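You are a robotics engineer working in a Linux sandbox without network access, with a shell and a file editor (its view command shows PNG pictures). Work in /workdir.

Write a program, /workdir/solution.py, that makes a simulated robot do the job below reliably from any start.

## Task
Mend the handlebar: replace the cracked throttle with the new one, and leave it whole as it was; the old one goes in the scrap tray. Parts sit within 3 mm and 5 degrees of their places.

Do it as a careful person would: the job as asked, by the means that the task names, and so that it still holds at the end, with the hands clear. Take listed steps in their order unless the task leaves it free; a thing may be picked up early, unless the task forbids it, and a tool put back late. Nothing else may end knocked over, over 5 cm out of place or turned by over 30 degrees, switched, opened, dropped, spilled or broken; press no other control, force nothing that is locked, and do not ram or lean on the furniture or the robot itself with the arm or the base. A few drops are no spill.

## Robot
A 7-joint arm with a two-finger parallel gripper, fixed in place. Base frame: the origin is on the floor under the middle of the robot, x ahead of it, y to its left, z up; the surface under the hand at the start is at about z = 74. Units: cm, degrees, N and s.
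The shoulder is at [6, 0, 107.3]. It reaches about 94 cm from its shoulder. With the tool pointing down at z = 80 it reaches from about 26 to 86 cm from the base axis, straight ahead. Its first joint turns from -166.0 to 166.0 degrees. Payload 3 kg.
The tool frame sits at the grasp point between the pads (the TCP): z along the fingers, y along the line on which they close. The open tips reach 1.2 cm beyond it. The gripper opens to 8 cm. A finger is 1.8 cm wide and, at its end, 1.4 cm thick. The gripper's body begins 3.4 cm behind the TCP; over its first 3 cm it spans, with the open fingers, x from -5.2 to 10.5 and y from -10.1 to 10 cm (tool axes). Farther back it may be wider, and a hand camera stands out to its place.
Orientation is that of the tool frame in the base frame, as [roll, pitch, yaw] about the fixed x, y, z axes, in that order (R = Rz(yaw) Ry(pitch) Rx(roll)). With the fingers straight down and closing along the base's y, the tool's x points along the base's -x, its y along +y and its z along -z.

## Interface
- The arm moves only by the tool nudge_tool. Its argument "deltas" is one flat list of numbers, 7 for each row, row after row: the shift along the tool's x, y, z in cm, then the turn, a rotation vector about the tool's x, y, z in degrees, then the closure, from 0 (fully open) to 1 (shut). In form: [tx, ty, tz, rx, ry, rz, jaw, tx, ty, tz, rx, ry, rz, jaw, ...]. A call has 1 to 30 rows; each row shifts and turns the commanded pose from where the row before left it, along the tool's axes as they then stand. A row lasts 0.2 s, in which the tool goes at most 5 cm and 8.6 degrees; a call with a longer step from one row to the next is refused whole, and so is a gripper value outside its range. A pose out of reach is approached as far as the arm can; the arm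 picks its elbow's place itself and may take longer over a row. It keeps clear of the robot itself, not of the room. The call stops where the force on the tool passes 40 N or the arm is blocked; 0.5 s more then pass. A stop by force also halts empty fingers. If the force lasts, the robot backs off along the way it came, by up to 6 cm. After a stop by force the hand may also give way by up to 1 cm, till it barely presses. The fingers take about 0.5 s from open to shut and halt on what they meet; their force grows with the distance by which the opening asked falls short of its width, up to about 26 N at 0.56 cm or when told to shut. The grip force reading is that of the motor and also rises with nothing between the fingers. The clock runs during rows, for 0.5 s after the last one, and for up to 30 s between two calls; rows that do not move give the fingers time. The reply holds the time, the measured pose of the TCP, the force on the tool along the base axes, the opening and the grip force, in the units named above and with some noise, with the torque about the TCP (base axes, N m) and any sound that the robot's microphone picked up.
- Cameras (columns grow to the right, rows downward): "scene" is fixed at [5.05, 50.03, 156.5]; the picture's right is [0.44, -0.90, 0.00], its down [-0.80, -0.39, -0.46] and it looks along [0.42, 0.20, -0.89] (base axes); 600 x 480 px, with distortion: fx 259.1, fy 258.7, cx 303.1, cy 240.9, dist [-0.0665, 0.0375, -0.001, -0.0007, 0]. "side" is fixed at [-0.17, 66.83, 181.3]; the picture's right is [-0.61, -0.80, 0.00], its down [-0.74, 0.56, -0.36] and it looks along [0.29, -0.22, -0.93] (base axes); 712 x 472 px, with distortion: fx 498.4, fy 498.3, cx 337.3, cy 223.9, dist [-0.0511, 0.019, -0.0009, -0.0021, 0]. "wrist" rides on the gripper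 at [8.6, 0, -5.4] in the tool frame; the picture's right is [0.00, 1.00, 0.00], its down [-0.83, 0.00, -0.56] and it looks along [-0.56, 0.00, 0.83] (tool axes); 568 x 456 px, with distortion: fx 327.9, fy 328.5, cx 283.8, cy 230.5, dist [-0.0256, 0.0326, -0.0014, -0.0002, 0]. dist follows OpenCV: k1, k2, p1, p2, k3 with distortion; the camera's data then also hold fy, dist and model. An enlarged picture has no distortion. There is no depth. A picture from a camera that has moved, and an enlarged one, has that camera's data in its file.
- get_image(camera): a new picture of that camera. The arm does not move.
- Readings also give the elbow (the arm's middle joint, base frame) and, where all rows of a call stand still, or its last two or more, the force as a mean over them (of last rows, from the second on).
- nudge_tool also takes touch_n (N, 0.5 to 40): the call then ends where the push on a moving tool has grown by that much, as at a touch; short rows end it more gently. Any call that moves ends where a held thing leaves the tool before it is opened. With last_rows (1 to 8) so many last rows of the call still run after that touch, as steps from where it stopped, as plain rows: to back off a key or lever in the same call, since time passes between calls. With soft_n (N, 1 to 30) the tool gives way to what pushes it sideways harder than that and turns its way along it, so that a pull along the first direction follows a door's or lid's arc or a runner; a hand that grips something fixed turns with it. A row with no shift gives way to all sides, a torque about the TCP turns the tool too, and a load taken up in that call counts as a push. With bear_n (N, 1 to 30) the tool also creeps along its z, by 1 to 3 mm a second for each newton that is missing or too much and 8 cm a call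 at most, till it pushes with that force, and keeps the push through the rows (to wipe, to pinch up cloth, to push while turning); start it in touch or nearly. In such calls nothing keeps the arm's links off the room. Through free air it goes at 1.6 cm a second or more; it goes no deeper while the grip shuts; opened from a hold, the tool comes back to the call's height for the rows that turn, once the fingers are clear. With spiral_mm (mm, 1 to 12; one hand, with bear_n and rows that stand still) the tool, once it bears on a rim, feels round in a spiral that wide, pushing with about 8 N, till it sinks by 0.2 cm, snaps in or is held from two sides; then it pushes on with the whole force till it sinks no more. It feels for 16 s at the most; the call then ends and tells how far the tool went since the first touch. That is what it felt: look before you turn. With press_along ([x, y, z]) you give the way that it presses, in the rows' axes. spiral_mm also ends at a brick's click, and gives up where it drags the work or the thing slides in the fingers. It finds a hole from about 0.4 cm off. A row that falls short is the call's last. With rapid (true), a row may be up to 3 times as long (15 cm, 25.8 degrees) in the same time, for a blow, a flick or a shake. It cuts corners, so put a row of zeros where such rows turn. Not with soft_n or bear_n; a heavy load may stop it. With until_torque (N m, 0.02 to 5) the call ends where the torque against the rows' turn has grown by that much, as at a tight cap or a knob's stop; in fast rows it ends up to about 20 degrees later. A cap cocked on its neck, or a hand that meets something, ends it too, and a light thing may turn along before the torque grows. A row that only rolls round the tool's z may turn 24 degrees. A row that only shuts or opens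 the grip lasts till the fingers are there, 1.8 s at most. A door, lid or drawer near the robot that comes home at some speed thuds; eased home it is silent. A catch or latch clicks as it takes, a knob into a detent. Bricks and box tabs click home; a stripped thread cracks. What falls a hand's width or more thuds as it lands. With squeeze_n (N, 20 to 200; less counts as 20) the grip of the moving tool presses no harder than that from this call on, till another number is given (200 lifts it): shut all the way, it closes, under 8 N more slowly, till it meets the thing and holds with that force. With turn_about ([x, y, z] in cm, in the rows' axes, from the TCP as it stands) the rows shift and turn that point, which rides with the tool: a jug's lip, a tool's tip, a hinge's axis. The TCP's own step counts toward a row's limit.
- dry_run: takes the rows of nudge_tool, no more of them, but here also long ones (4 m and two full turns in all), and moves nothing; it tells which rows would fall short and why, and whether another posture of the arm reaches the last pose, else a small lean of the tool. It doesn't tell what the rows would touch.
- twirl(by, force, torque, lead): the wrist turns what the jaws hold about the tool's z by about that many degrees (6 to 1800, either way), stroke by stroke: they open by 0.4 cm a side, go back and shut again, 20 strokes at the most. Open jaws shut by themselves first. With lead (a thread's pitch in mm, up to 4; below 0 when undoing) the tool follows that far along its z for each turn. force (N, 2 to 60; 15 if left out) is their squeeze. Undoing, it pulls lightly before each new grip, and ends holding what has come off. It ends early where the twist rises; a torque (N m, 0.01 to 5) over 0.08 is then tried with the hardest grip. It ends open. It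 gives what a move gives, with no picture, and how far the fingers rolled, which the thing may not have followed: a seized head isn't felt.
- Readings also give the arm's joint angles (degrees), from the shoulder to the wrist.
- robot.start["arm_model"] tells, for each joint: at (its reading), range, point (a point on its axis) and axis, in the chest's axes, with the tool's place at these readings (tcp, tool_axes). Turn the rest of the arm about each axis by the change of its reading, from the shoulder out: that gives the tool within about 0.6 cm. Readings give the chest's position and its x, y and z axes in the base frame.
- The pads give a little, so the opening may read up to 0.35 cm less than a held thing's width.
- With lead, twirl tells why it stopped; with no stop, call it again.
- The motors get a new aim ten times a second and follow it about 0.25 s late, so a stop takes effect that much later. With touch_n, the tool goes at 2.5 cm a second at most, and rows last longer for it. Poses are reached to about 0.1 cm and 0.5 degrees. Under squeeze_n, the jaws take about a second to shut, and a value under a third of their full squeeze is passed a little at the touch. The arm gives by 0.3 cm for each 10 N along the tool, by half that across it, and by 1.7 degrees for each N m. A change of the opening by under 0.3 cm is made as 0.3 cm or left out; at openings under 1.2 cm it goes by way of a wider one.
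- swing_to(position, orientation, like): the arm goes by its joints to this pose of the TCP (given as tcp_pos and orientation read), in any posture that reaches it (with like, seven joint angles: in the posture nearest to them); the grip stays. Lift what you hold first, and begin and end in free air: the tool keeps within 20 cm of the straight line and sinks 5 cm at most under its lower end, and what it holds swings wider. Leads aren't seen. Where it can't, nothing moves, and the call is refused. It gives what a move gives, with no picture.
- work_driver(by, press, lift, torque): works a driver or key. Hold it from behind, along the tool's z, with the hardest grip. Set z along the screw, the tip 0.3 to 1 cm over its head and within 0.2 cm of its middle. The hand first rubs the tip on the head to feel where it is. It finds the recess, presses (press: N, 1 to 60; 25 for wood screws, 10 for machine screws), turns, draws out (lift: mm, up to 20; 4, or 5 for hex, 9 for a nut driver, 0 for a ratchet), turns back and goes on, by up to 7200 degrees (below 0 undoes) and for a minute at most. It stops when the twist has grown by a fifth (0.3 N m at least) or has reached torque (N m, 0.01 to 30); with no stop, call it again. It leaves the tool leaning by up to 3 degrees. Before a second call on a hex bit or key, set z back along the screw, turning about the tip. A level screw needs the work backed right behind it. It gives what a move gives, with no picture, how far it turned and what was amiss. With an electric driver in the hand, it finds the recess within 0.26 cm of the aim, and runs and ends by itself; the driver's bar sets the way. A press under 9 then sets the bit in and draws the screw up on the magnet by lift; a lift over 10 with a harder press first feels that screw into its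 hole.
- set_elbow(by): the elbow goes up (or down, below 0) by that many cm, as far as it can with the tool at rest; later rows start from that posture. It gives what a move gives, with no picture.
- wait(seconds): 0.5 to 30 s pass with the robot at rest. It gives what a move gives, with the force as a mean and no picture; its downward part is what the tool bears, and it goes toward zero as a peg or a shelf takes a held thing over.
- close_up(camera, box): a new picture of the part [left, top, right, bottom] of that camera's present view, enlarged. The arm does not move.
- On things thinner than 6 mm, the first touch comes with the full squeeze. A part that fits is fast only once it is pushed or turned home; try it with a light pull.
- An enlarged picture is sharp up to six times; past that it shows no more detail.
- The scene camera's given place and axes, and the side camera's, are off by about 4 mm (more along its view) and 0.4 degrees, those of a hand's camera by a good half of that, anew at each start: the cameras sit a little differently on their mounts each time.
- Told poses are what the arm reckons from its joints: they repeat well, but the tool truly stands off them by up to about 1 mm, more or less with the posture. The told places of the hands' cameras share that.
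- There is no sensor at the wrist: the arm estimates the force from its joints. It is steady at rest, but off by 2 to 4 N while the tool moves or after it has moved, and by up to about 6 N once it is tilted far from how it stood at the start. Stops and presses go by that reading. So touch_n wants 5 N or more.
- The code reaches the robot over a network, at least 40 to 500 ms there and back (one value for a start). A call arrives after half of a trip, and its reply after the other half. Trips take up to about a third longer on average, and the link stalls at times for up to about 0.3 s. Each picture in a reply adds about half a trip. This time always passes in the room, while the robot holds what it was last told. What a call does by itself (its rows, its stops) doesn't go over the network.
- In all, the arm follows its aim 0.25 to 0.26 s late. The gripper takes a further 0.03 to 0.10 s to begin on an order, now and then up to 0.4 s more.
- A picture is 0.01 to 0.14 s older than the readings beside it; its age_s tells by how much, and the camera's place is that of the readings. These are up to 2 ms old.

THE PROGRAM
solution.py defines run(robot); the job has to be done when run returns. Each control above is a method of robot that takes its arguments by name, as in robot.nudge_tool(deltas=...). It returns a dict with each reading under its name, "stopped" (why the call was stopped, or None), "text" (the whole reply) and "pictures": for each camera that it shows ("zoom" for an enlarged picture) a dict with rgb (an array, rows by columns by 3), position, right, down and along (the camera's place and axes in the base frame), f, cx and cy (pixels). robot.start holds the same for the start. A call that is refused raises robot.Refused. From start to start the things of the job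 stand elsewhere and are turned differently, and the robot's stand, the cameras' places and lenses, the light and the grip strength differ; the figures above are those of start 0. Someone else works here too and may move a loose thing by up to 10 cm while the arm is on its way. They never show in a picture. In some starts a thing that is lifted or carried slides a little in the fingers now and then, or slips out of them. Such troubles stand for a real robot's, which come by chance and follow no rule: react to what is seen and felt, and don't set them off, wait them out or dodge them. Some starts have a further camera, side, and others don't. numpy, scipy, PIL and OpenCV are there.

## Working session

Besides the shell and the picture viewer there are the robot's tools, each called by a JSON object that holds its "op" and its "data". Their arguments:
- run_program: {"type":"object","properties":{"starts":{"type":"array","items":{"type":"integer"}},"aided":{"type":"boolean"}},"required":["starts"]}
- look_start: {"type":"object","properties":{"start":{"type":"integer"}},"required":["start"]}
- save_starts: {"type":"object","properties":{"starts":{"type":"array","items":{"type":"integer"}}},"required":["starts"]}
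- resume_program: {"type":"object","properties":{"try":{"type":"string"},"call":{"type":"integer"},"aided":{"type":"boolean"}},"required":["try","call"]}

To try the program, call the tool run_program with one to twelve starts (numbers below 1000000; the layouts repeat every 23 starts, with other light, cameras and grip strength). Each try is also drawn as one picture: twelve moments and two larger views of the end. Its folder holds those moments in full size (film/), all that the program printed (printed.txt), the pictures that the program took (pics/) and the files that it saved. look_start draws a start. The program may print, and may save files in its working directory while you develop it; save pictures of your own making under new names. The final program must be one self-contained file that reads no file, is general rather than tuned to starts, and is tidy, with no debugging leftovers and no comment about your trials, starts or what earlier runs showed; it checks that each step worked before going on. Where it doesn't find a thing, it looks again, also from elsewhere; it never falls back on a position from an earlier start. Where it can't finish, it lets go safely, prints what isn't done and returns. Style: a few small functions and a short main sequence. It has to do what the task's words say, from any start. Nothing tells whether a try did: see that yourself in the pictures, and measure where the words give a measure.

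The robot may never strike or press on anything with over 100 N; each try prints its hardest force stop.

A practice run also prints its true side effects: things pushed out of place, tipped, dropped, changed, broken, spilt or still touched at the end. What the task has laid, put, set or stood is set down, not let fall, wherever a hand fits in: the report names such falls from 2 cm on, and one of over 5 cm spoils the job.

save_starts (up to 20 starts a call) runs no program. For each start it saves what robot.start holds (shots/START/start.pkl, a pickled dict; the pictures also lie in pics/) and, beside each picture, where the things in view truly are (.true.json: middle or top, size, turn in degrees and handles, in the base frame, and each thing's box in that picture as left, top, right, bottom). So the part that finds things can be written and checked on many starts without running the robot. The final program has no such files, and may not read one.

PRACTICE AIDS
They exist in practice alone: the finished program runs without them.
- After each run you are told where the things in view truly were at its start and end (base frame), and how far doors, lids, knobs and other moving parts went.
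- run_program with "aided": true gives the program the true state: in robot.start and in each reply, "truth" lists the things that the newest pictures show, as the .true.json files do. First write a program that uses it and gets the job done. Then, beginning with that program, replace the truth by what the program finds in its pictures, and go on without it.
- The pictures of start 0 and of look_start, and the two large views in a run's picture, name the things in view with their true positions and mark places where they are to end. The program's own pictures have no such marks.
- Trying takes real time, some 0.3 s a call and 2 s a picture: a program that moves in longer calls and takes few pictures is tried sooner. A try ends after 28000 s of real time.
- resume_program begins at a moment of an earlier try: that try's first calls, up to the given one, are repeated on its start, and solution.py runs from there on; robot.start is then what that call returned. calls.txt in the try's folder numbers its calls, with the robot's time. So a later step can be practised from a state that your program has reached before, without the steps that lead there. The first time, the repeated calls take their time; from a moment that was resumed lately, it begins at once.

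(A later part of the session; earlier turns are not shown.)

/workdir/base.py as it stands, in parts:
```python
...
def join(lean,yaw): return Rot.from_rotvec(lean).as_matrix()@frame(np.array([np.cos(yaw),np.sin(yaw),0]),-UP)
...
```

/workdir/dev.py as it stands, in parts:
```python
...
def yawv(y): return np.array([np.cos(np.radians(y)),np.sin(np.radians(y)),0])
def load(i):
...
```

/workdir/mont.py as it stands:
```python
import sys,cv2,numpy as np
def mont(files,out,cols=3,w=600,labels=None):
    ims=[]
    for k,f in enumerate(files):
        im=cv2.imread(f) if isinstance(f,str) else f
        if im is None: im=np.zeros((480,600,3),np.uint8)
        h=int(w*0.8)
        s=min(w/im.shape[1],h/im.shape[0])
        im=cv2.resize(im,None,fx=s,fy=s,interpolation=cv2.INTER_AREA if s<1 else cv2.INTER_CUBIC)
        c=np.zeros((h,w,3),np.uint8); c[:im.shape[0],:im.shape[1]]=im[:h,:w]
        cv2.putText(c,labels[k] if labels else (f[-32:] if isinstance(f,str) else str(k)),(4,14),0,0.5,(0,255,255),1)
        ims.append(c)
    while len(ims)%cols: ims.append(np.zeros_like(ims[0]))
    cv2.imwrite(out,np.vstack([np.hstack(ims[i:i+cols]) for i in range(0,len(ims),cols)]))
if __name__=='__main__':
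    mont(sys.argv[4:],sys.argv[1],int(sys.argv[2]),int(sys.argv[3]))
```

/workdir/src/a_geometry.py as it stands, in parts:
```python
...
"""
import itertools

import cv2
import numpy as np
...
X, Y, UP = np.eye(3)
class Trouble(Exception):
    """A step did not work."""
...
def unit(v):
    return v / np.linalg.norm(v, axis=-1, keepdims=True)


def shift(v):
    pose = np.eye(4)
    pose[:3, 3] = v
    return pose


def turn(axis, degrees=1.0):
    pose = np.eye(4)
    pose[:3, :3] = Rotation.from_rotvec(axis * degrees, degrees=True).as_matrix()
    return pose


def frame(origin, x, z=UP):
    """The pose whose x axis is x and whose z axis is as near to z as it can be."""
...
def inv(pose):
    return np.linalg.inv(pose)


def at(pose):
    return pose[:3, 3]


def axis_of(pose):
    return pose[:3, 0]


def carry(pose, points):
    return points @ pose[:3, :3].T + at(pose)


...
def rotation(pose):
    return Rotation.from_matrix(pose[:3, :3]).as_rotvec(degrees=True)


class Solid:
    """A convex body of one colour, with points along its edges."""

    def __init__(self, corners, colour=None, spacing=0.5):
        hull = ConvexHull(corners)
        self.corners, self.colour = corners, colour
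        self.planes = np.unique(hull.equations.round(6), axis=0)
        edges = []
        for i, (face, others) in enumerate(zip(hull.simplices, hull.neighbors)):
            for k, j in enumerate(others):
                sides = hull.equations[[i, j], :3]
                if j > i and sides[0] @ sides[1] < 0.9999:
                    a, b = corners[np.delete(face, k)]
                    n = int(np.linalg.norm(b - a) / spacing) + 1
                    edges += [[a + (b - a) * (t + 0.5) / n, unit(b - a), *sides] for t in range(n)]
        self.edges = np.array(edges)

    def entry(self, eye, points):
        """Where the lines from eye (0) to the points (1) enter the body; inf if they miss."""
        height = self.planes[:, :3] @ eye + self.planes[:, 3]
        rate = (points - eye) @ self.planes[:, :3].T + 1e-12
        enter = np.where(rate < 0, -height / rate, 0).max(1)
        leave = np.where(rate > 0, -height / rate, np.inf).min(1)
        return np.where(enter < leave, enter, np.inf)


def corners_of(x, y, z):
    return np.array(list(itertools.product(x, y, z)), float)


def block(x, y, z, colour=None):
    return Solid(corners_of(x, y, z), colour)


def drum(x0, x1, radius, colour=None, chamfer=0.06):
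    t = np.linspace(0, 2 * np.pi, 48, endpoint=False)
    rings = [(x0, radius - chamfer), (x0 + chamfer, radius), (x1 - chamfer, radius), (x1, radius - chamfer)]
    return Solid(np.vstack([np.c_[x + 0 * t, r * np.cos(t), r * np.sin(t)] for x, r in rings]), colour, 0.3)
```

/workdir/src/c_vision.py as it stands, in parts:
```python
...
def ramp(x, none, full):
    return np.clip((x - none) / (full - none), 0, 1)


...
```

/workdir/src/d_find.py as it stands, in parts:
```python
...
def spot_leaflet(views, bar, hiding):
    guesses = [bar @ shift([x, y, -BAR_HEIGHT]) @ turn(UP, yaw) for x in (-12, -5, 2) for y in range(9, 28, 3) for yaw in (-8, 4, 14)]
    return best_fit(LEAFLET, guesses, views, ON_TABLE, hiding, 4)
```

View /workdir/pics/m1.png

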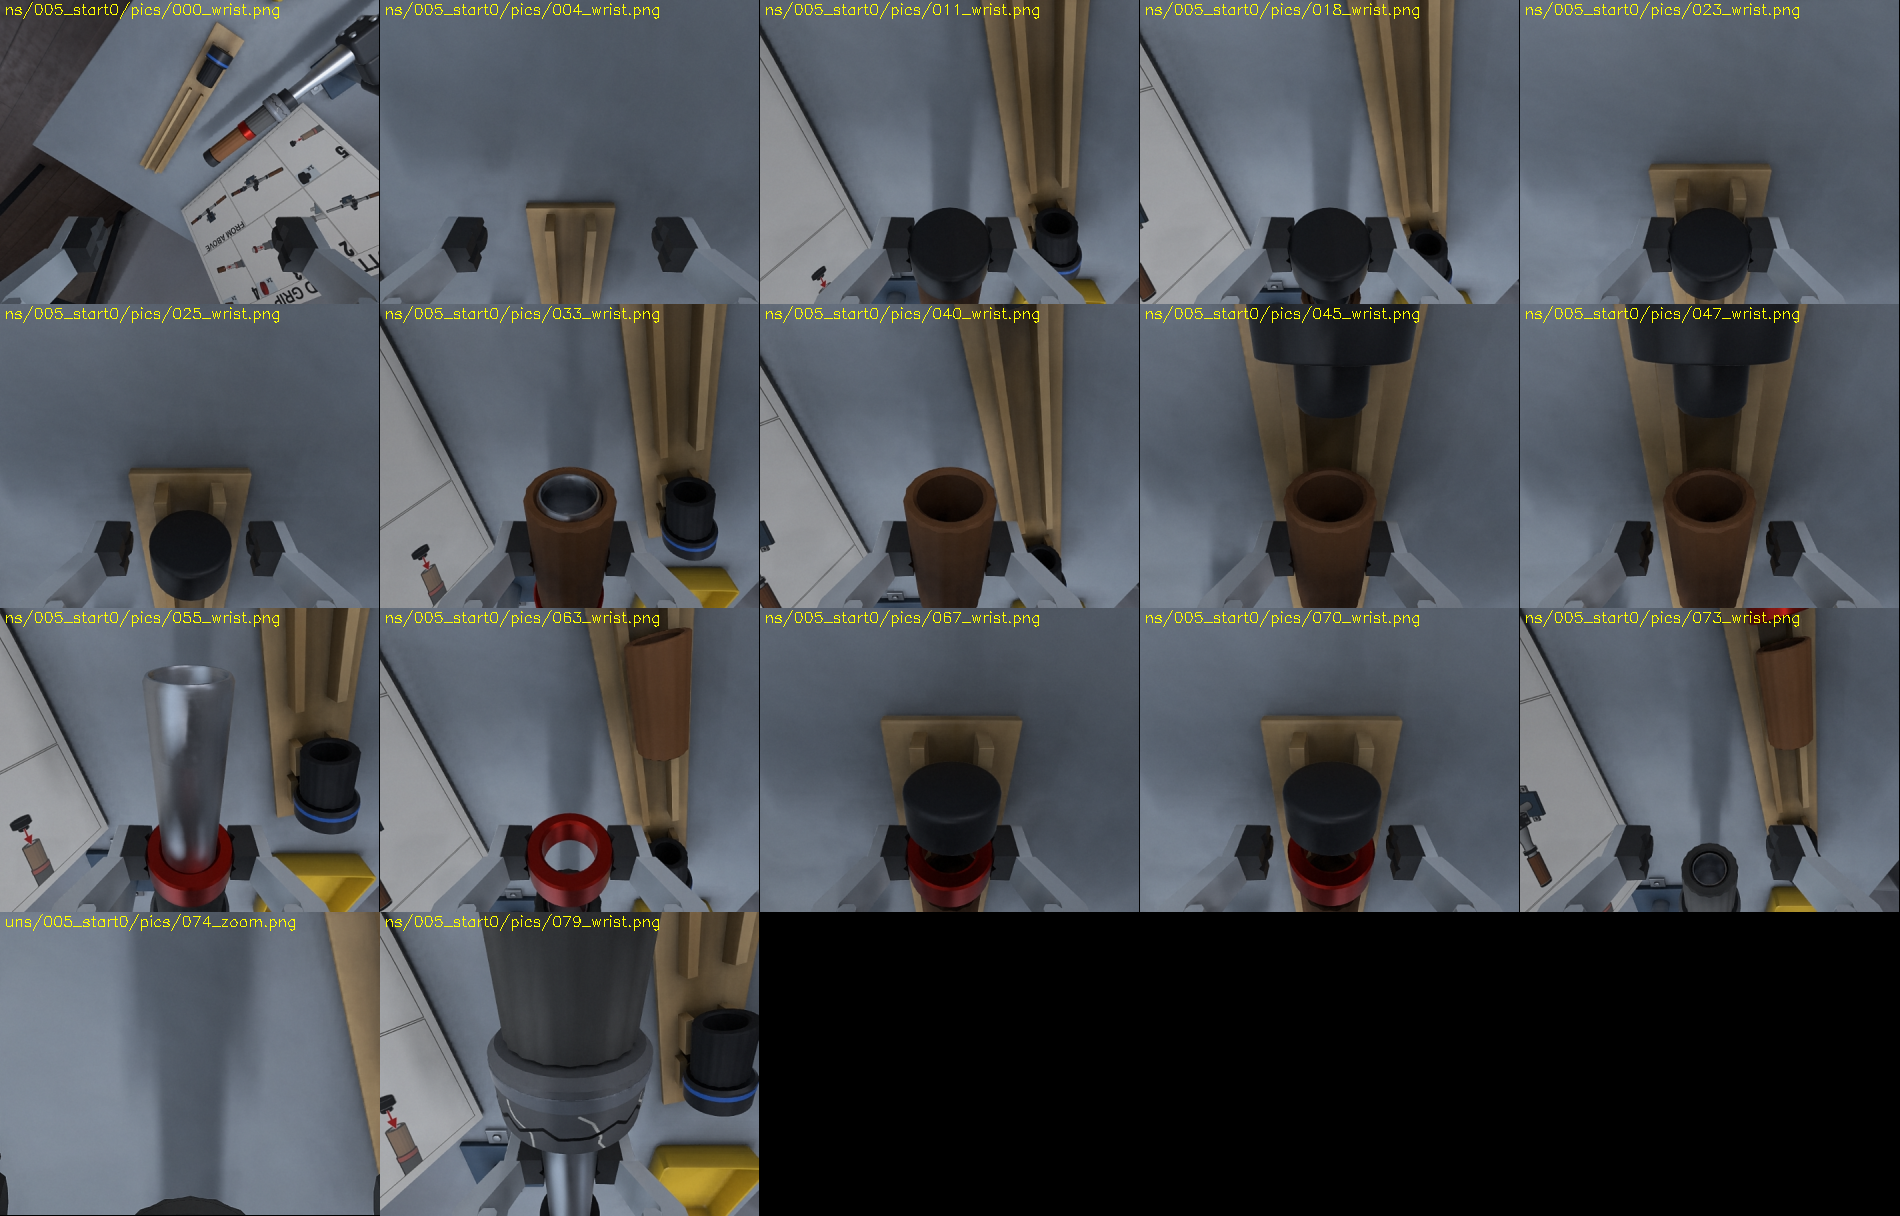

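```bash
cd /workdir; cat > src/b_things.py <<'EOF'


# -------------------------------------------------------------- the things

class Part:
    """A round part.

    drums are (from, to, radius, chamfer), and the first is the one to grip, at one
    of the spots. seat is the part's place, counted from the bar's end.
    """

    def __init__(self, name, colour, seat, spots, drums):
        self.name, self.colour, self.seat, self.spots, self.drums = name, colour, seat, spots, drums
        self.solids = [drum(a, b, r, colour, c) for a, b, r, c in drums]
        self.inner, self.outer = min(d[0] for d in drums), max(d[1] for d in drums)
        self.width, self.radius = 2 * drums[0][2], max(d[2] for d in drums)


CAP = Part("bar end cap", "black", 0.2, [0.85], [(-0.17, 1.4, 1.68, 0.1), (-1.4, -0.17, 0.78, 0.06)])
GRIP = Part("half grip", "brown", -3.35, [0, 2], [(-3.3, 3.3, 1.59, 0.06)])
COLLAR = Part("spacer collar", "red", -7.4, [0.35], [(-0.7, 0.7, 1.78, 0.06)])
THROTTLE = [(-0.8, 3.2, 1.75, 0.06), (-3.2, -0.8, 2.2, 0.2)]
OLD = Part("cracked throttle", "grey", -11.3, [0.6, 2], THROTTLE)
NEW = Part("new throttle", "black", -11.3, [0.6, 2], THROTTLE)

BAR_HEIGHT, RAIL_HEIGHT, RAIL_GAP, TRAY_FLOOR = 10.5, 2.0, 1.05, 0.4
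BAR = [drum(-16, 0, 1.11), drum(-55, -14.5, 1.7), block((-29.4, -24.6), (-2.6, 9.5), (-2.6, 3)),
       block((-29, -25), (5.5, 9.5), (-10.5, 5.2)), block((-31.5, -22.5), (3, 12), (-10.5, -9.6))]
REST = [block((-17.5, 17.5), (-3, 3), (0, 0.6), "wood")] + [
    block(x, (side * RAIL_GAP, side * 1.65), (0.6, RAIL_HEIGHT), "wood") for x in ((-5.4, 17), (-12, -8.2)) for side in (1, -1)]
TRAY = [Solid(np.vstack([corners_of((-7.1, 7.1), (-5.1, 5.1), [0]), corners_of((-7.5, 7.5), (-5.5, 5.5), [3])]), "yellow")]
TRAY_WALLS = [block((-7.5, 7.5), (4.9 * side, 5.5 * side), (0, 3)) for side in (1, -1)] + [
    block((6.9 * side, 7.5 * side), (-5.5, 5.5), (0, 3)) for side in (1, -1)]
LEAFLET = [Solid(np.vstack([corners_of((-21, 21), (0, 0.2), [0]), corners_of((-21, 21), (13.7, 13.9), [26.5])]), "paper", 1.5)]

FINGER = [block((-0.95, 0.95), (-0.05, 1.45), (-1.1, 1.25), "black"),
          Solid(np.vstack([corners_of((-1, 1), (0.7, 1.5), [-1.0]), corners_of((-1.2, 1.2), (1.3, 3.0), [-3.6])]))]
HAND = np.array([[(-2, 2), (-10.2, 10.2), (-7, -3.4)], [(-3, 3), (-10.2, 10.2), (-10.5, -7)],
                 [(-5.3, 0), (-1.6, 1.6), (-10, -4.4)], [(7.3, 11), (-1.6, 1.6), (-8.6, -4.4)],
                 [(0, 9.5), (-1, 1), (-11, -7)], [(-5, 6), (-9.5, 6), (-14, -10)], [(-6, 6), (-6, 6), (-27, -14)]])


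def assembly(parts):
    return [drum(a + p.seat, b + p.seat, r, p.colour, c) for p in parts for a, b, r, c in p.drums]
EOF
python3 - <<'EOF'
import re
s=open('/workdir/src/a_geometry.py').read()
s=s.replace('''        self.edges = np.array(edges)
''','''        self.edges = np.array(edges)
        self.skin = skin_of(corners[hull.simplices], spacing + 0.2)
''')
s=s.replace('''class Solid:
    """A convex body of one colour, with points along its edges."""
''','''def skin_of(triangles, spacing):
    """Points spread over triangles; their corners come first."""
    points = [triangles.reshape(-1, 3)]
    for a, b, c in triangles:
        n = int(2 * max(np.linalg.norm(b - a), np.linalg.norm(c - a)) / spacing) + 2
        s, t = np.mgrid[0:1:n * 1j, 0:1:n * 1j].reshape(2, -1)
        points.append((a + np.outer(s, b - a) + np.outer(t, c - a))[s + t < 1.001])
    points = np.vstack(points)
    return points[np.unique(np.floor(points / spacing), axis=0, return_index=True)[1]]


class Solid:
    """A convex body of one colour, with points along its edges and over its skin."""
''')
open('/workdir/src/a_geometry.py','w').write(s)
EOF
cat > t4.py <<'EOF'
import time; t=time.time()
from dev import *
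print('import',time.time()-t,[len(s.skin) for s in BAR+REST+TRAY_WALLS+LEAFLET+NEW.solids])
EOF
python3 t4.py; python3 t2.py 2>&1 | grep -v '^[0-9]' | cut -c1-230
```

```text
import 2.956322193145752 [668, 2344, 576, 626, 420, 573, 198, 198, 42, 42, 124, 124, 168, 168, 675, 300, 300]
     scrap tray 0.89 [ 0.18  0.07 -0.01 -0.1 ] 0.6s     parts rest 0.84 [ 0.1   0.05 -0.09 -0.36] 1.1s  leaf 0.93 [ 0.02  0.45 -0.01 -0.39] 0.5s
     scrap tray 0.81 [-0.11 -0.37 -0.14 -0.48] 0.7s     parts rest 0.88 [ 0.14  0.13 -0.18 -0.46] 1.2s  leaf 0.98 [ 0.15  0.61 -0.05 -0.4 ] 0.5s
     scrap tray 0.80 [-0.02  0.17 -0.08  0.52] 0.7s     parts rest 0.86 [ 0.05  0.02 -0.08 -0.24] 1.1s  leaf 0.96 [-0.08  0.69  0.01 -0.29] 0.5s
     scrap tray 0.96 [ 0.11 -0.22 -0.2   0.88] 0.6s     parts rest 0.82 [-0.08  0.02 -0.2  -0.35] 1.1s  leaf 0.92 [-0.22  0.27 -0.09 -0.33] 0.5s
     scrap tray 0.87 [ 0.21 -0.02 -0.07  0.15] 0.6s     parts rest 0.84 [ 0.12 -0.03 -0.06 -0.4 ] 1.1s  leaf 0.97 [-0.06  0.28  0.   -0.75] 0.5s
     scrap tray 0.84 [-0.12  0.26 -0.11 -0.61] 0.6s     parts rest 0.86 [-0.23  0.17 -0.07 -0.46] 1.1s  leaf 0.95 [ 0.02  0.9  -0.03 -0.28] 0.5s
     scrap tray 0.86 [ 0.06 -0.27 -0.12 -0.12] 0.6s     parts rest 0.84 [-0.01 -0.02 -0.09 -0.65] 1.2s  leaf 0.64 [ 6.26  0.22 -0.05  0.07] 0.5s
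     scrap tray 0.89 [ 0.19 -0.02 -0.14 -0.06] 0.7s     parts rest 0.85 [ 0.05  0.12 -0.01  0.15] 1.2s  leaf 0.97 [ 0.04  0.44  0.01 -0.68] 0.4s
     scrap tray 0.84 [ 0.13  0.2   0.   -0.07] 0.6s     parts rest 0.90 [ 0.   -0.04 -0.05 -0.01] 1.1s  leaf 0.96 [ 0.02  0.63  0.02 -0.1 ] 0.5s
     scrap tray 0.80 [0.2  0.26 0.01 0.85] 0.6s     parts rest 0.90 [-0.04 -0.14 -0.05  0.5 ] 1.0s  leaf 0.99 [-0.1   0.36 -0.01 -0.09] 0.5s
     scrap tray 0.79 [ 0.16 -0.26  0.01 -0.22] 0.6s     parts rest 0.83 [ 0.05  0.03 -0.04  0.33] 1.1s  leaf 0.95 [-0.06  0.64  0.02  0.11] 0.4s
     scrap tray 0.85 [ 0.1  -0.03 -0.11  0.14] 0.6s     parts rest 0.80 [-0.03  0.07 -0.11 -0.12] 1.1s  leaf 0.95 [-0.15  0.44 -0.05 -0.33] 0.5s
     scrap tray 0.88 [ 0.15  0.1  -0.22  0.22] 0.6s     parts rest 0.87 [-0.04  0.11 -0.11  0.39] 1.1s  leaf 0.93 [-0.09  0.65 -0.06 -0.17] 0.5s
     scrap tray 0.95 [ 0.13 -0.17 -0.21  0.83] 0.6s     parts rest 0.92 [ 0.02 -0.08 -0.12  0.14] 1.1s  leaf 0.99 [ 0.08  0.43 -0.1   0.11] 0.5s
     scrap tray 0.88 [ 0.2  -0.11 -0.06  0.1 ] 0.6s     parts rest 0.79 [ 0.09 -0.05 -0.06  0.55] 1.1s  leaf 0.96 [0.02 0.37 0.09 0.21] 0.5s
```

```bash
cd /workdir; cat > src/e_arm.py <<'EOF'


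# ----------------------------------------------------------------- the arm

SHOULDER = np.array([6, 0, 107.3])
DOWN = turn(X, 180)


def lean_and_yaw(tools):
    """Tool poses as a lean from straight down, a yaw, and how far that is from the middle of the wrist's range."""
    x, z, out = tools[..., :3, 0], tools[..., :3, 2], tools[..., :3, 3] - SHOULDER
    lean = unit(np.cross(z, UP) + 1e-12) * np.degrees(np.arccos((-z[..., 2:]).clip(-1, 1)))
    x = x + x[..., 2:] / (1.000001 - z[..., 2:]) * (z - UP)
    middle = np.degrees(np.arctan2(out[..., 1], out[..., 0])) + 225
    twist = (np.degrees(np.arctan2(x[..., 1], x[..., 0])) - middle + 180) % 360 - 180
    return lean, middle + twist, twist


def strain(tools):
    """How awkward tool poses are for the arm; inf where it is not sure to reach them."""
    lean, _, twist = lean_and_yaw(tools)
    lean = np.linalg.norm(lean, axis=-1)
    reach = np.linalg.norm(tools[..., :3, 3] - 20.7 * tools[..., :3, 2] - SHOULDER, axis=-1)
    able = (lean < 56) & (np.abs(twist) < 156) & (28 < reach) & (reach < 77)
    return np.where(able, lean / 20 + ramp(np.abs(twist), 100, 156) + 2 * ramp(reach, 70, 77), np.inf)


def steps_along(way, cm, degrees=7.0):
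    """Poses along a way, without its first, at most so many cm and degrees apart."""
    poses = []
    for a, b in zip(way, way[1:]):
        (lean0, lean1), (yaw0, yaw1), _ = lean_and_yaw(np.array([a, b]))
        n = max(np.linalg.norm(at(b) - at(a)) / cm, (np.linalg.norm(lean1 - lean0) + abs(yaw1 - yaw0)) / degrees)
        for t in np.linspace(0, 1, int(n + 0.999) + 1)[1:]:
            poses.append(shift(at(a) + t * (at(b) - at(a))) @ turn(lean0 + t * (lean1 - lean0)) @ turn(UP, yaw0 + t * (yaw1 - yaw0)) @ DOWN)
    return poses


class Arm:
    """The arm and its gripper. aim is the commanded pose, tool the measured one."""

    def __init__(self, robot):
        self.robot, self.reading, self.closure = robot, robot.start, 0.0
        self.aim = self.tool

    @property
    def tool(self):
        pose = shift(self.reading["tcp_pos"])
        pose[:3, :3] = Rotation.from_euler("xyz", self.reading["orientation"], degrees=True).as_matrix()
        return pose

    @property
    def opening(self):
        return self.reading["opening"]

    def send(self, poses, **options):
        """Go through the poses. Returns whether a touch ended the move."""
        for first in range(0, len(poses), 30):
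            rows = []
            for pose in poses[first:first + 30]:
                step, self.aim = inv(self.aim) @ pose, pose
                rows += [*at(step), *rotation(step), self.closure]
            self.reading = self.robot.nudge_tool(deltas=[float(v) for v in rows], **options)
            if self.reading["stopped"]:
                self.aim = self.tool
                if "as much as was asked" in self.reading["stopped"]:
                    return True
                raise Trouble(self.reading["stopped"])
        return False

    def move(self, *way, pace=4.0):
        """Move through free air, at pace cm a row."""
        self.send(steps_along([self.aim, *way], pace))
        if np.linalg.norm(at(self.tool) - at(self.aim)) > 1 or np.linalg.norm(rotation(inv(self.tool) @ self.aim)) > 4:
            self.aim = self.tool
            raise Trouble("the arm fell short of its goal")

    def feel(self, *way, force, pace=0.4):
        """Move slowly and stop at a touch. Returns whether there was one."""
        return self.send(steps_along([self.aim, *way], pace, 2.0), touch_n=force)

    def grip(self, opening):
        self.closure = float(np.clip(1 - opening / 8, 0, 1))
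        self.send([self.aim])
EOF
cat > src/f_plan.py <<'EOF'


# ---------------------------------------------------------------- planning

Hold = namedtuple("Hold", "tool width cost")
SLACK = 1.6
ROLLS = range(-180, 180, 15)


class Bench:
    """What is known of the workplace. places holds the poses of the things that stand free."""

    def __init__(self, bar):
        self.bar, self.table = bar, bar[2, 3] - BAR_HEIGHT
        self.places = {part: self.seat(part) for part in (OLD, COLLAR, GRIP, CAP)}

    def seat(self, part):
        return self.bar @ shift(X * part.seat)

    def on_bar(self, pose):
        along, *across = at(inv(self.bar) @ pose)
        return np.linalg.norm(across) < 0.8 and along < 4

    def obstacles(self, but=None):
        things = [(BAR, self.bar)] + [(thing.body, pose) for thing, pose in self.places.items() if thing is not but]
        return np.vstack([carry(pose, solid.skin) for solids, pose in things for solid in solids])

    def hiding(self, but=None):
        return [(BAR, self.bar)] + [(p.solids, pose) for p, pose in self.places.items() if isinstance(p, Part) and p is not but]


def hand_room(tool, widths, points, table):
    """The room (cm) round a hand whose opening sweeps over widths. The fingers need a fifth of it."""
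    narrow, wide = np.array(widths) / 2
    finger = np.array([[(-0.9, 0.9), (narrow, wide + 1.4), (-1, 1.2)], [(-1.1, 1.1), (narrow + 0.6, wide + 2.7), (-3.4, -1)]])
    boxes = np.vstack([HAND, finger, finger * [[1], [-1], [1]]])
    middles, halves = boxes.mean(2), np.ptp(boxes, axis=2) / 2
    local = carry(inv(tool), points)
    local = local[(np.abs(local - [3, 0, -13]) < [11, 13, 16]).all(1)]
    gaps = np.linalg.norm((np.abs(local[:, None] - middles) - halves).clip(0), axis=2).min(0, initial=3)
    gaps = np.minimum(gaps, carry(tool, middles)[:, 2] - halves @ np.abs(tool[2, :3]) - table)
    return min(gaps[:len(HAND)].min(), 5 * gaps[len(HAND):].min())


def part_room(part, pose, points):
    local = carry(inv(pose), points)
    along, out = local[:, 0], np.hypot(local[:, 1], local[:, 2])
    return min(np.hypot(np.maximum(a - along, along - b).clip(0), (out - r).clip(0)).min() for a, b, r, _ in part.drums)


def way_out(tool):
    """From a grasp to the place from which the hand looks at it."""
    lifted = shift(UP * 0.8) @ tool
    return [tool] + [lifted @ shift(-UP * back) for back in (0, 2, 4, 6.5)]


def way_off(bench, part, pose, tool):
    """From a grasp on the bar to where the part is clear of the bar's end."""
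    length = 1.5 - part.inner - (inv(bench.bar) @ pose)[0, 3]
    return [shift(axis_of(bench.bar) * d) @ tool for d in np.linspace(0, length, 8)]


def tightness(bench, part, hold, pose, points):
    """A cost for how little room there is to take a part from a pose, or to put it there."""
    tool = pose @ hold.tool
    way = way_out(tool)
    rooms = itertools.chain(
        (hand_room(t, (hold.width, min(8, hold.width + SLACK)), points, bench.table) for t in way),
        (hand_room(t, (hold.width, hold.width), points, bench.table) for t in way_off(bench, part, pose, tool))
        if bench.on_bar(pose) else (2 * part_room(part, t @ inv(hold.tool), points) for t in way[2:]))
    least = 2.0
    for room in rooms:
        least = min(least, room)
        if least < 0.5:
            return np.inf
    return 2 * (2 - least)


def holds(part):
    """The ways to hold a part across its width, then by its ends: tool poses in the part's frame."""
    for k, spot in enumerate(part.spots):
        for pitch, yaw in itertools.product(range(-50, 51, 10), (0, 180)):
            tool = shift(X * spot) @ turn(Y, pitch) @ turn(UP, yaw) @ DOWN @ shift(-UP * 0.3)
            yield Hold(tool, part.width, k / 2 + yaw / 90)
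    if part.outer - part.inner > 6:
        for yaw in (90, 270):
            yield Hold(shift(UP * 1.3) @ turn(UP, yaw) @ DOWN, part.outer - part.inner, 3)


def easiest(bench, part, hold, spots, points, limit=np.inf):
    """Of (cost, pose) spots, turned about their axes, the best to reach with this hold: its cost and pose."""
    poses = np.array([pose for _, pose in spots])[:, None] @ np.array([turn(X, roll) for roll in ROLLS])
    costs = np.array([cost for cost, _ in spots])[:, None] + strain(poses @ hold.tool)
    best = None
    for k in zip(*np.unravel_index(np.argsort(costs, axis=None), costs.shape)):
        if costs[k] >= limit:
            break
        cost = costs[k] + tightness(bench, part, hold, poses[k], points)
        if cost < limit:
            limit, best = cost, poses[k]
    return (np.inf, None) if best is None else (limit, best)


def plan_grasp(bench, part, spots):
    """The best hold that serves where the part is and at one of the spots; None if there is none."""
    points, pose = bench.obstacles(but=part), bench.places[part]
    picks = []
    for hold in holds(part):
        cost, rolled = easiest(bench, part, hold, [(hold.cost, pose)], points)
        if rolled is not None:
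            picks.append((cost, hold, rolled))
    limit, best = np.inf, None
    for cost, hold, rolled in sorted(picks, key=lambda pick: pick[0]):
        cost += easiest(bench, part, hold, spots, points, limit - cost)[0]
        if cost < limit:
            limit, best = cost, hold._replace(tool=inv(pose) @ rolled @ hold.tool)
    return best


def free_spots(bench, part, spots, room):
    points = bench.obstacles(but=part)
    return [(cost, pose) for cost, pose in spots if part_room(part, shift(UP * 0.7) @ pose, points) > room]


def on_bar_spots(bench, part):
    return [(0, bench.seat(part))]


def waiting_spots(bench, part):
    """Where a part may wait: on the rails, from their outer end on, or else on the table."""
    height = RAIL_HEIGHT + np.sqrt(part.radius ** 2 - RAIL_GAP ** 2)
    rails = [((16.2 - x) / 3, bench.places[REST] @ shift([x - part.outer, 0, height]))
             for x in np.arange(16.2, part.outer - part.inner - 5, -0.4)]
    table = [(8 + np.hypot(x - 10, y + 4) / 8, bench.bar @ shift([x, y, part.radius - BAR_HEIGHT]))
             for x in range(4, 20, 2) for y in range(-16, 5, 2)]
    return free_spots(bench, part, rails if part is not NEW else [], 0.45) + free_spots(bench, part, table, 2.0)


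def tray_spots(bench, part):
    spots = [(np.hypot(x, y) / 4 + abs(tilt) / 8,
              bench.places[TRAY] @ shift([x, y, TRAY_FLOOR + part.radius + abs(tilt) / 20]) @ turn(UP, yaw) @ turn(Y, tilt))
             for x in (-3, 0, 3) for y in (-2.2, -1.2, 0, 1.2, 2.2) for yaw in range(0, 360, 30) for tilt in (0, -15, 15)]
    return free_spots(bench, part, spots, 0.4)
EOF
python3 - <<'EOF'
s=open('/workdir/src/a_geometry.py').read()
s=s.replace("import itertools\n","import itertools\nfrom collections import namedtuple\n")
open('/workdir/src/a_geometry.py','w').write(s)
s=open('/workdir/src/b_things.py').read()
s=s.replace('''class Part:
    """A round part.
''','''class Thing:
    """solids are what the camera looks for, body is what the hand keeps clear of."""

    def __init__(self, name, solids, body=None):
        self.name, self.solids, self.body = name, solids, body or solids


class Part(Thing):
    """A round part.
''')
s=s.replace('''        self.name, self.colour, self.seat, self.spots, self.drums = name, colour, seat, spots, drums
        self.solids = [drum(a, b, r, colour, c) for a, b, r, c in drums]
''','''        super().__init__(name, [drum(a, b, r, colour, c) for a, b, r, c in drums])
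        self.colour, self.seat, self.spots, self.drums = colour, seat, spots, drums
''')
a=s.index('REST = ['); b=s.index('FINGER = [')
s=s[:a]+'''REST = Thing("parts rest", [block((-17.5, 17.5), (-3, 3), (0, 0.6), "wood")] + [
    block(x, (RAIL_GAP * side, 1.65 * side), (0.6, RAIL_HEIGHT), "wood") for x in ((-5.4, 17), (-12, -8.2)) for side in (1, -1)])
TRAY = Thing("scrap tray", [tapered(corners_of((-7.1, 7.1), (-5.1, 5.1), [0]), corners_of((-7.5, 7.5), (-5.5, 5.5), [3]), "yellow")],
             [wall for side in (1, -1) for wall in (block((-7.5, 7.5), (4.9 * side, 5.5 * side), (0, 3)),
                                                    block((6.9 * side, 7.5 * side), (-5.5, 5.5), (0, 3)))])
LEAFLET = Thing("leaflet", [tapered(corners_of((-21, 21), (0, 0.2), [0]), corners_of((-21, 21), (13.7, 13.9), [26.5]), "paper", 1.5)])

'''+s[b:]
s=s.replace('''Solid(np.vstack([corners_of((-1, 1), (0.7, 1.5), [-1.0]), corners_of((-1.2, 1.2), (1.3, 3.0), [-3.6])]))]''','''tapered(corners_of((-1, 1), (0.7, 1.5), [-1.0]), corners_of((-1.2, 1.2), (1.3, 3.0), [-3.6]))]''')
open('/workdir/src/b_things.py','w').write(s)
s=open('/workdir/src/a_geometry.py').read()
s=s.replace('''def drum(''','''def tapered(one_end, other_end, colour=None, spacing=0.5):
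    return Solid(np.vstack([one_end, other_end]), colour, spacing)


def drum(''')
open('/workdir/src/a_geometry.py','w').write(s)
EOF
sed -i 's/best_fit(LEAFLET,/best_fit(LEAFLET.solids,/' src/d_find.py
cat > t5.py <<'EOF'
from dev import *
import json,sys
def truth_bench(i):
    T={}
    for f in glob.glob(f'shots/{i}/pics/*.true.json')+glob.glob(f'shots/{i}/*.true.json'):
        d=json.load(open(f)); d=d if isinstance(d,list) else d.get('things',d)
        for t in d:
            if 'centre' in t: T[t['name']]=t
    u=yawv(T['cracked throttle']['yaw'])
    E=np.mean([np.array(T[p.name]['centre'])-p.seat*u for p in (CAP,GRIP,COLLAR,OLD) if p.name in T],0)
    B=Bench(frame(E,u))
    def tp(t): return shift([*t['centre'][:2],74])@turn(UP,t['yaw'])
    B.places[REST]=tp(T['parts rest']); B.places[TRAY]=tp(T['scrap tray'])
    if 'leaflet' in T: B.places[LEAFLET]=tp(T['leaflet'])@shift(-Y*9.65)
    B.places[NEW]=B.places[REST]@shift([-11.3,0,3.3])
    return B
def describe(B,tool):
    l,y,tw=lean_and_yaw(tool); d=inv(B.bar)@tool
    return 'tcp%s lean%d tw%d'%(at(d).round(1),np.linalg.norm(l),tw)
if __name__=='__main__':
  for i in (map(int,sys.argv[1:]) if sys.argv[1:] else range(23)):
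    B=truth_bench(i); t=time.time(); out=[]
    for part,goal in [(CAP,waiting_spots),(GRIP,waiting_spots),(COLLAR,waiting_spots),(OLD,tray_spots),(NEW,on_bar_spots),(COLLAR,on_bar_spots),(GRIP,on_bar_spots),(CAP,on_bar_spots)]:
        for g in (goal,waiting_spots,goal):
            sp=g(B,part); h=plan_grasp(B,part,sp)
            if h is None: continue
            src=B.places[part]@h.tool
            c,p=easiest(B,part,h,sp,B.obstacles(part)); B.places[part]=p
            d=at(inv(B.places[REST])@p)
            if goal is not on_bar_spots or part is NEW or c>1: out.append('%s:%s c%.1f l%d/%d'%(part.name[-4:],('x%.1f'%d[0] if abs(d[1])<.1 else at(inv(B.bar)@p)[:2].round()),c,np.linalg.norm(lean_and_yaw(src)[0]),np.linalg.norm(lean_and_yaw(p@h.tool)[0])))
            if g is goal: break
        else: out.append('FAIL '+part.name)
    print(i,'%.0fs'%(time.time()-t),' | '.join(out),flush=True)
EOF
ls shots/0 shots/0/pics; python3 t5.py
```

```text
shots/0:
pics
start.pkl

shots/0/pics:
000_scene.json
000_scene.png
000_scene.true.json
000_side.json
000_side.png
000_side.true.json
000_wrist.json
000_wrist.png
000_wrist.true.json
0 5s  cap:x14.8 c0.0 l0/0 | grip:x9.3 c2.3 l0/0 | llar:x4.7 c5.5 l0/0 | ttle:[-30. -15.] c0.0 l0/0 | ttle:[ 10. -12.] c9.0 l0/0 | ttle:[-11.   0.] c0.0 l15/0 | llar:[-7.  0.] c2.2 l0/0 |  cap:[0. 0.] c1.2 l0/0Traceback (most recent call last):
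  File "/workdir/t5.py", line 22, in <module>
    B=truth_bench(i); t=time.time(); out=[]
  File "/workdir/t5.py", line 13, in truth_bench
    B.places[REST]=tp(T['parts rest']); B.places[TRAY]=tp(T['scrap tray'])
                                                          ~^^^^^^^^^^^^^^
KeyError: 'scrap tray'
```

```bash
cd /workdir; python3 - <<'EOF'
s=open('t5.py').read()
s=s.replace("""    u=yawv(T['cracked""","""    if os.path.exists(f'data/s{i}.pkl'):
        for d in pickle.load(open(f'data/s{i}.pkl','rb')):
            for t in d[3]:
                if 'centre' in t: T.setdefault(t['name'],t)
    u=yawv(T['cracked""")
open('t5.py','w').write(s)
EOF
(python3 t5.py 1 2 3 4 5 6 7 8 9 10 11 > o1.txt 2>&1 &) ; python3 t5.py 12 13 14 15 16 17 18 19 20 21 22 > o2.txt 2>&1; sleep 15; cat o1.txt o2.txt | cut -c1-330
```

```text
1 9s  cap:x14.8 c0.0 l0/0 | grip:x9.3 c2.5 l0/0 | llar:x4.3 c4.7 l0/0 | ttle:[-13.   8.] c4.5 l0/0 | ttle:[-11.   0.] c0.0 l0/0 | llar:[-7.  0.] c1.9 l0/0 |  cap:[0. 0.] c1.2 l0/0
Traceback (most recent call last):
  File "/workdir/t5.py", line 26, in <module>
    B=truth_bench(i); t=time.time(); out=[]
  File "/workdir/t5.py", line 17, in truth_bench
    B.places[REST]=tp(T['parts rest']); B.places[TRAY]=tp(T['scrap tray'])
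                                                          ~^^^^^^^^^^^^^^
KeyError: 'scrap tray'
```

```bash
cd /workdir; sed -i "s/B.places\[TRAY\]=tp(T\['scrap tray'\])/B.places[TRAY]=tp(T['scrap tray']) if 'scrap tray' in T else B.bar@shift([-30.7,-15.5,-10.5])/" t5.py; export OMP_NUM_THREADS=1 OPENBLAS_NUM_THREADS=1; timeout 400 python3 t5.py 12 13 14 15 16 17 18 19 20 21 22 > o2.txt 2>&1; cat o1.txt o2.txt | cut -c1-330; pgrep -a python
```

```text
1 9s  cap:x14.8 c0.0 l0/0 | grip:x9.3 c2.5 l0/0 | llar:x4.3 c4.7 l0/0 | ttle:[-13.   8.] c4.5 l0/0 | ttle:[-11.   0.] c0.0 l0/0 | llar:[-7.  0.] c1.9 l0/0 |  cap:[0. 0.] c1.2 l0/0
12 5s  cap:x14.8 c0.0 l0/0 | grip:x9.3 c2.3 l0/0 | llar:[18. -2.] c9.0 l0/0 | ttle:[-31. -15.] c0.0 l0/0 | ttle:[-11.   0.] c1.0 l17/10 | llar:[-7.  0.] c2.2 l0/0 |  cap:[0. 0.] c1.2 l0/0
Traceback (most recent call last):
  File "/workdir/t5.py", line 26, in <module>
    B=truth_bench(i); t=time.time(); out=[]
  File "/workdir/t5.py", line 17, in truth_bench
    B.places[REST]=tp(T['parts rest']); B.places[TRAY]=tp(T['scrap tray']) if 'scrap tray' in T else B.bar@shift([-30.7,-15.5,-10.5])
                      ~^^^^^^^^^^^^^^
KeyError: 'parts rest'
```

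```bash
cd /workdir; pkill -f t5.py; cat > t6.py <<'EOF'
from t5 import *
for i in range(23):
    try: B=truth_bench(i)
    except KeyError as e: print(i,'missing',e); continue
    o=[]
    for th in (TRAY,REST,NEW,LEAFLET):
        if th in B.places: d=inv(B.bar)@B.places[th]; o.append('%s %s %.0f'%(th.name[-4:],at(d)[:2].round(1),rotation(d)[2]))
    print(i,*o,'shoulder',carry(inv(B.bar),SHOULDER)[:2].round())
EOF
python3 t6.py
```

```text
0 tray [-30.5 -15.5] -0 rest [ 1.3 -7.3] 16 ttle [ -9.5 -10.4] 16 flet [ 2.9 11.2] 7 shoulder [ -2. -62.]
1 tray [-14.2   5.1] 63 rest [ -7.8 -13.6] 7 ttle [-19. -15.] 7 flet [-6.5 19.5] -1 shoulder [-11. -67.]
2 tray [-12.4   3.8] 146 rest [  4.5 -16.1] -20 ttle [ -6.1 -12.2] -20 flet [-4.1 21.2] -0 shoulder [-22. -52.]
3 tray [-30.6 -15.5] -0 rest [ 5.1 -6.9] 8 ttle [-6.1 -8.4] 8 flet [ 8.6 10.5] 13 shoulder [-17. -72.]
4 tray [-30.6 -15.5] 0 rest [-2.7 -8.4] 13 ttle [-13.7 -11. ] 13 flet [ 0.3 10.2] -2 shoulder [-11. -72.]
5 tray [-16.4  -2. ] -26 rest [ -5.3 -18.5] -9 ttle [-16.4 -16.7] -9 flet [-14.7  17.9] -1 shoulder [ -1. -66.]
6 tray [-30.5 -15.5] -0 rest [-2.4 -4.9] 16 ttle [-13.3  -8. ] 16 flet [-17.6  15.9] -0 shoulder [ -2. -62.]
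7 tray [-30.5 -15.5] -0 rest [-3.8 -6.8] -1 ttle [-15.1  -6.6] -1 flet [ 1.2 15.3] -1 shoulder [-12. -67.]
8 tray [-17.7  -2.7] -3 rest [ -3.7 -18.5] 5 ttle [-15.  -19.5] 5 flet [-3.4 18. ] -3 shoulder [-12. -67.]
9 tray [-11.1   3.8] -160 rest [ -1.2 -17. ] 4 ttle [-12.5 -17.8] 4 flet [-7.1 17.9] -2 shoulder [-22. -52.]
10 missing 'parts rest'
11 missing 'parts rest'
12 tray [-30.7 -15.5] 0 rest [-1.5 -9.5] 10 ttle [-12.7 -11.4] 10 shoulder [ -7. -57.]
13 missing 'parts rest'
14 tray [-12.6   3.6] -25 rest [ -7.2 -11.8] -8 ttle [-18.4 -10.2] -8 flet [-10.5  17.7] 8 shoulder [-31. -57.]
15 missing 'parts rest'
16 tray [-30.5 -15.5] 0 rest [ 1.5 -2.3] 9 ttle [-9.7 -4.1] 9 flet [-13.5  16.1] -7 shoulder [ -2. -61.]
17 tray [-30.6 -15.5] -0 rest [  4.1 -19.7] -6 ttle [ -7.1 -18.5] -6 flet [ 3.4 13.4] 12 shoulder [-17. -72.]
18 tray [-30.7 -15.5] 0 rest [  5. -14.] -12 ttle [ -6.1 -11.7] -12 shoulder [ -7. -57.]
19 missing 'parts rest'
20 tray [-30.7 -15.5] 0 rest [  5.8 -11.3] 3 ttle [ -5.5 -11.9] 3 shoulder [-17. -72.]
21 tray [-30.5 -15.5] -0 rest [  1.5 -18.6] 10 ttle [ -9.6 -20.6] 10 flet [-7.5 17.8] 5 shoulder [-12. -67.]
22 tray [-30.5 -15.5] 0 rest [  3.4 -10.5] -15 ttle [-7.5 -7.6] -15 flet [-1.1 14. ] -7 shoulder [-17. -71.]
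```

```bash
cd /workdir; python3 - <<'EOF'
s=open('src/f_plan.py').read()
a=s.index('def hand_room'); b=s.index('def part_room')
s=s[:a]+'''def hand_room(tools, narrow, wide, points, table):
    """The room (cm) round the hand at each tool pose, for openings from narrow to wide. The fingers need a fifth of it."""
    finger = np.array([[(-0.9, 0.9), (narrow / 2, wide / 2 + 1.4), (-1, 1.2)],
                       [(-1.1, 1.1), (narrow / 2 + 0.6, wide / 2 + 2.7), (-3.4, -1)]])
    boxes, weights = np.vstack([HAND, finger, finger * [[1], [-1], [1]]]), [1] * len(HAND) + [5] * 4
    middles, halves, tools = boxes.mean(2), np.ptp(boxes, axis=2) / 2, np.array(tools)
    local = (points - tools[:, None, :3, 3]) @ tools[:, :3, :3]
    near = (np.abs(local - [3, 0, -13]) < [10, 12, 15]).all(-1)
    rooms = np.full(near.shape, AMPLE)
    rooms[near] = (np.linalg.norm((np.abs(local[near][:, None] - middles) - halves).clip(0), axis=2) * weights).min(1)
    heights = tools[:, 2, 3:] + tools[:, 2, :3] @ middles.T - np.abs(tools[:, 2, :3]) @ halves.T - table
    return np.hstack([rooms, heights * weights]).min(1).clip(max=AMPLE)


'''+s[b:]
a=s.index('def tightness'); b=s.index('def holds')
s=s[:a]+'''def room_to_work(bench, part, hold, pose, points):
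    """The least room there is in taking a part from a pose, or in putting it there."""
    tool = pose @ hold.tool
    way, wide = way_out(tool), min(8, hold.width + SLACK)
    room = hand_room(way[:1], hold.width, wide, points, bench.table)[0]
    if room < SCANT:
        return room
    room = min(room, *hand_room(way[1:], hold.width, wide, points, bench.table))
    if bench.on_bar(pose):
        return min(room, *hand_room(way_off(bench, part, pose, tool), hold.width, hold.width, points, bench.table))
    return min(room, *(2 * part_room(part, t @ inv(hold.tool), points) for t in way[2:]))


'''+s[b:]
a=s.index('def easiest'); b=s.index('def plan_grasp')
s=s[:a]+'''def easiest(bench, part, hold, spots, points, limit=np.inf):
    """Of (cost, pose) spots, turned about their axes, the best to reach with this hold: its cost and pose."""
    poses = (np.array([pose for _, pose in spots]).reshape(-1, 1, 4, 4) @ ROLLS).reshape(-1, 4, 4)
    costs = np.repeat([cost for cost, _ in spots], len(ROLLS)) + strain(poses @ hold.tool)
    order, best = np.argsort(costs), (np.inf, None)
    for batch in np.array_split(order, 1 + len(order) // 100):
        batch = batch[costs[batch] < limit]
        if not len(batch):
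            break
        for k in batch[hand_room(poses[batch] @ hold.tool, hold.width, hold.width, points[::23], bench.table) > SCANT]:
            room = room_to_work(bench, part, hold, poses[k], points) if costs[k] < limit else 0
            if room > SCANT and costs[k] + 2 * (AMPLE - room) < limit:
                limit = costs[k] + 2 * (AMPLE - room)
                best = limit, poses[k]
    return best


'''+s[b:]
s=s.replace('''SLACK = 1.6
ROLLS = range(-180, 180, 15)''','''SLACK, SCANT, AMPLE = 1.6, 0.5, 2.0
ROLLS = np.array([turn(X, roll) for roll in range(0, 360, 15)])''')
open('src/f_plan.py','w').write(s)
s=open('src/a_geometry.py').read()
s=s.replace("skin_of(corners[hull.simplices], spacing + 0.2)","skin_of(corners[hull.simplices], max(spacing, 0.7))")
open('src/a_geometry.py','w').write(s)
s=open('t5.py').read()
s=s.replace("    B=truth_bench(i); t=time.time(); out=[]","    try: B=truth_bench(i)\n    except KeyError: continue\n    t=time.time(); out=[]")
s=s.replace("if goal is not on_bar_spots or part is NEW or c>1:","if goal is not on_bar_spots or part is NEW or c>2.5:")
open('t5.py','w').write(s)
EOF
export OMP_NUM_THREADS=1 OPENBLAS_NUM_THREADS=1; (timeout 500 python3 t5.py 0 1 2 3 4 5 6 7 > o1.txt 2>&1 &) ; timeout 500 python3 t5.py 8 9 12 14 16 17 18 20 21 22 > o2.txt 2>&1; sleep 5; cat o1.txt o2.txt | cut -c1-330
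```

```text
0 3s  cap:x14.8 c0.0 l0/0 | grip:x9.3 c2.3 l0/0 | llar:x4.7 c5.5 l0/0 | ttle:[-30. -15.] c0.0 l0/0 | ttle:[ 10. -12.] c9.0 l0/0 | ttle:[-11.   0.] c0.0 l15/0
1 3s  cap:x14.8 c0.0 l0/0 | grip:x9.3 c2.3 l0/0 | llar:x4.3 c4.3 l0/0 | ttle:[-13.   8.] c4.5 l0/0 | ttle:[-11.   0.] c0.0 l0/0
2 3s  cap:x14.8 c0.0 l0/0 | grip:x9.3 c2.3 l0/0 | llar:x4.3 c3.7 l0/0 | ttle:[-12.   4.] c4.9 l9/25 | ttle:[-11.   0.] c0.0 l0/0
3 2s  cap:x12.8 c2.6 l15/0 | grip:x2.9 c3.7 l15/0 | llar:x9.5 c3.3 l15/0 | ttle:[-31. -16.] c0.0 l15/0 | ttle:[ 16. -12.] c9.2 l0/0 | ttle:[-11.   0.] c0.8 l15/15 | llar:[-7.  0.] c2.6 l0/15
4 2s  cap:x14.8 c0.5 l15/0 | grip:x9.3 c2.3 l15/0 | llar:[ 18. -10.] c9.2 l0/0 | ttle:[-31. -16.] c0.0 l0/0 | ttle:[-11.   0.] c1.4 l17/17 | llar:[-7.  0.] c2.6 l0/0
5 3s  cap:x14.8 c0.0 l0/0 | grip:x9.3 c2.3 l0/0 | llar:x4.3 c3.7 l0/0 | ttle:[-14.  -3.] c7.6 l20/37 | ttle:[-11.   0.] c0.0 l0/0
6 2s  cap:x14.8 c0.0 l0/0 | grip:x9.3 c2.3 l0/0 | llar:[18. -4.] c9.0 l0/0 | ttle:[-30. -15.] c0.0 l0/0 | ttle:[12. -8.] c8.6 l15/0 | ttle:[-11.   0.] c0.0 l14/0
7 2s  cap:x14.8 c0.0 l0/0 | grip:x9.3 c2.3 l0/0 | llar:[ 16. -12.] c9.2 l0/0 | ttle:[-31. -15.] c0.0 l0/0 | ttle:[  8. -14.] c9.3 l29/0 | ttle:[-11.   0.] c0.0 l14/0
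8 6s  cap:x14.8 c0.0 l0/0 | grip:x9.3 c2.3 l0/0 | llar:x4.3 c3.7 l0/0 | ttle:x-0.6 c4.5 l0/0 | FAIL cracked throttle | ttle:[-11.   0.] c0.0 l0/0
9 2s  cap:x14.8 c0.0 l0/0 | grip:x9.3 c2.3 l0/0 | llar:x4.3 c3.7 l0/0 | ttle:[-11.   4.] c4.9 l9/25 | ttle:[-11.   0.] c0.0 l0/0
12 2s  cap:x14.8 c0.0 l0/0 | grip:x9.3 c2.3 l0/0 | llar:[18. -2.] c9.1 l0/0 | ttle:[-31. -15.] c0.0 l0/0 | ttle:[-11.   0.] c1.0 l17/10
14 3s  cap:x14.8 c0.0 l0/0 | grip:x9.3 c2.3 l0/0 | llar:x2.3 c5.2 l0/15 | ttle:[-12.   5.] c4.8 l9/17 | ttle:[12. -4.] c8.2 l0/0 | ttle:[-11.   0.] c0.0 l0/0
16 2s  cap:x14.8 c0.0 l0/0 | grip:x9.3 c2.3 l0/0 | llar:x4.7 c5.6 l0/0 | ttle:[-31. -15.] c0.0 l0/0 | ttle:[10. -8.] c8.5 l29/0 | ttle:[-11.   0.] c0.0 l14/0
17 1s  cap:x14.8 c0.0 l15/0 | grip:x9.3 c2.3 l15/0 | llar:x4.3 c3.7 l15/0 | ttle:[-31. -16.] c0.0 l15/0 | ttle:[-11.   0.] c0.8 l0/15 | llar:[-7.  0.] c2.6 l0/15
18 1s  cap:x14.8 c0.0 l0/0 | grip:x9.3 c2.3 l0/0 | llar:x4.3 c3.7 l0/0 | ttle:[-31. -15.] c0.0 l0/0 | ttle:[-11.   0.] c0.0 l0/0
20 1s  cap:x14.8 c1.0 l15/0 | grip:x9.3 c2.3 l15/0 | llar:x4.3 c3.7 l15/0 | ttle:[-31. -16.] c0.0 l15/0 | ttle:[-11.   0.] c0.8 l0/15 | llar:[-7.  0.] c2.6 l0/15
21 1s  cap:x14.8 c0.0 l0/0 | grip:x9.3 c2.3 l0/0 | llar:x4.3 c3.7 l0/0 | ttle:[-31. -15.] c0.0 l0/0 | ttle:[-11.   0.] c0.0 l0/0
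22 1s  cap:x14.8 c0.0 l0/0 | grip:x9.3 c2.3 l0/0 | llar:x4.3 c3.7 l0/0 | ttle:[-31. -15.] c0.0 l0/0 | ttle:[12. -4.] c9.1 l15/0 | ttle:[-11.   0.] c0.2 l0/0
```

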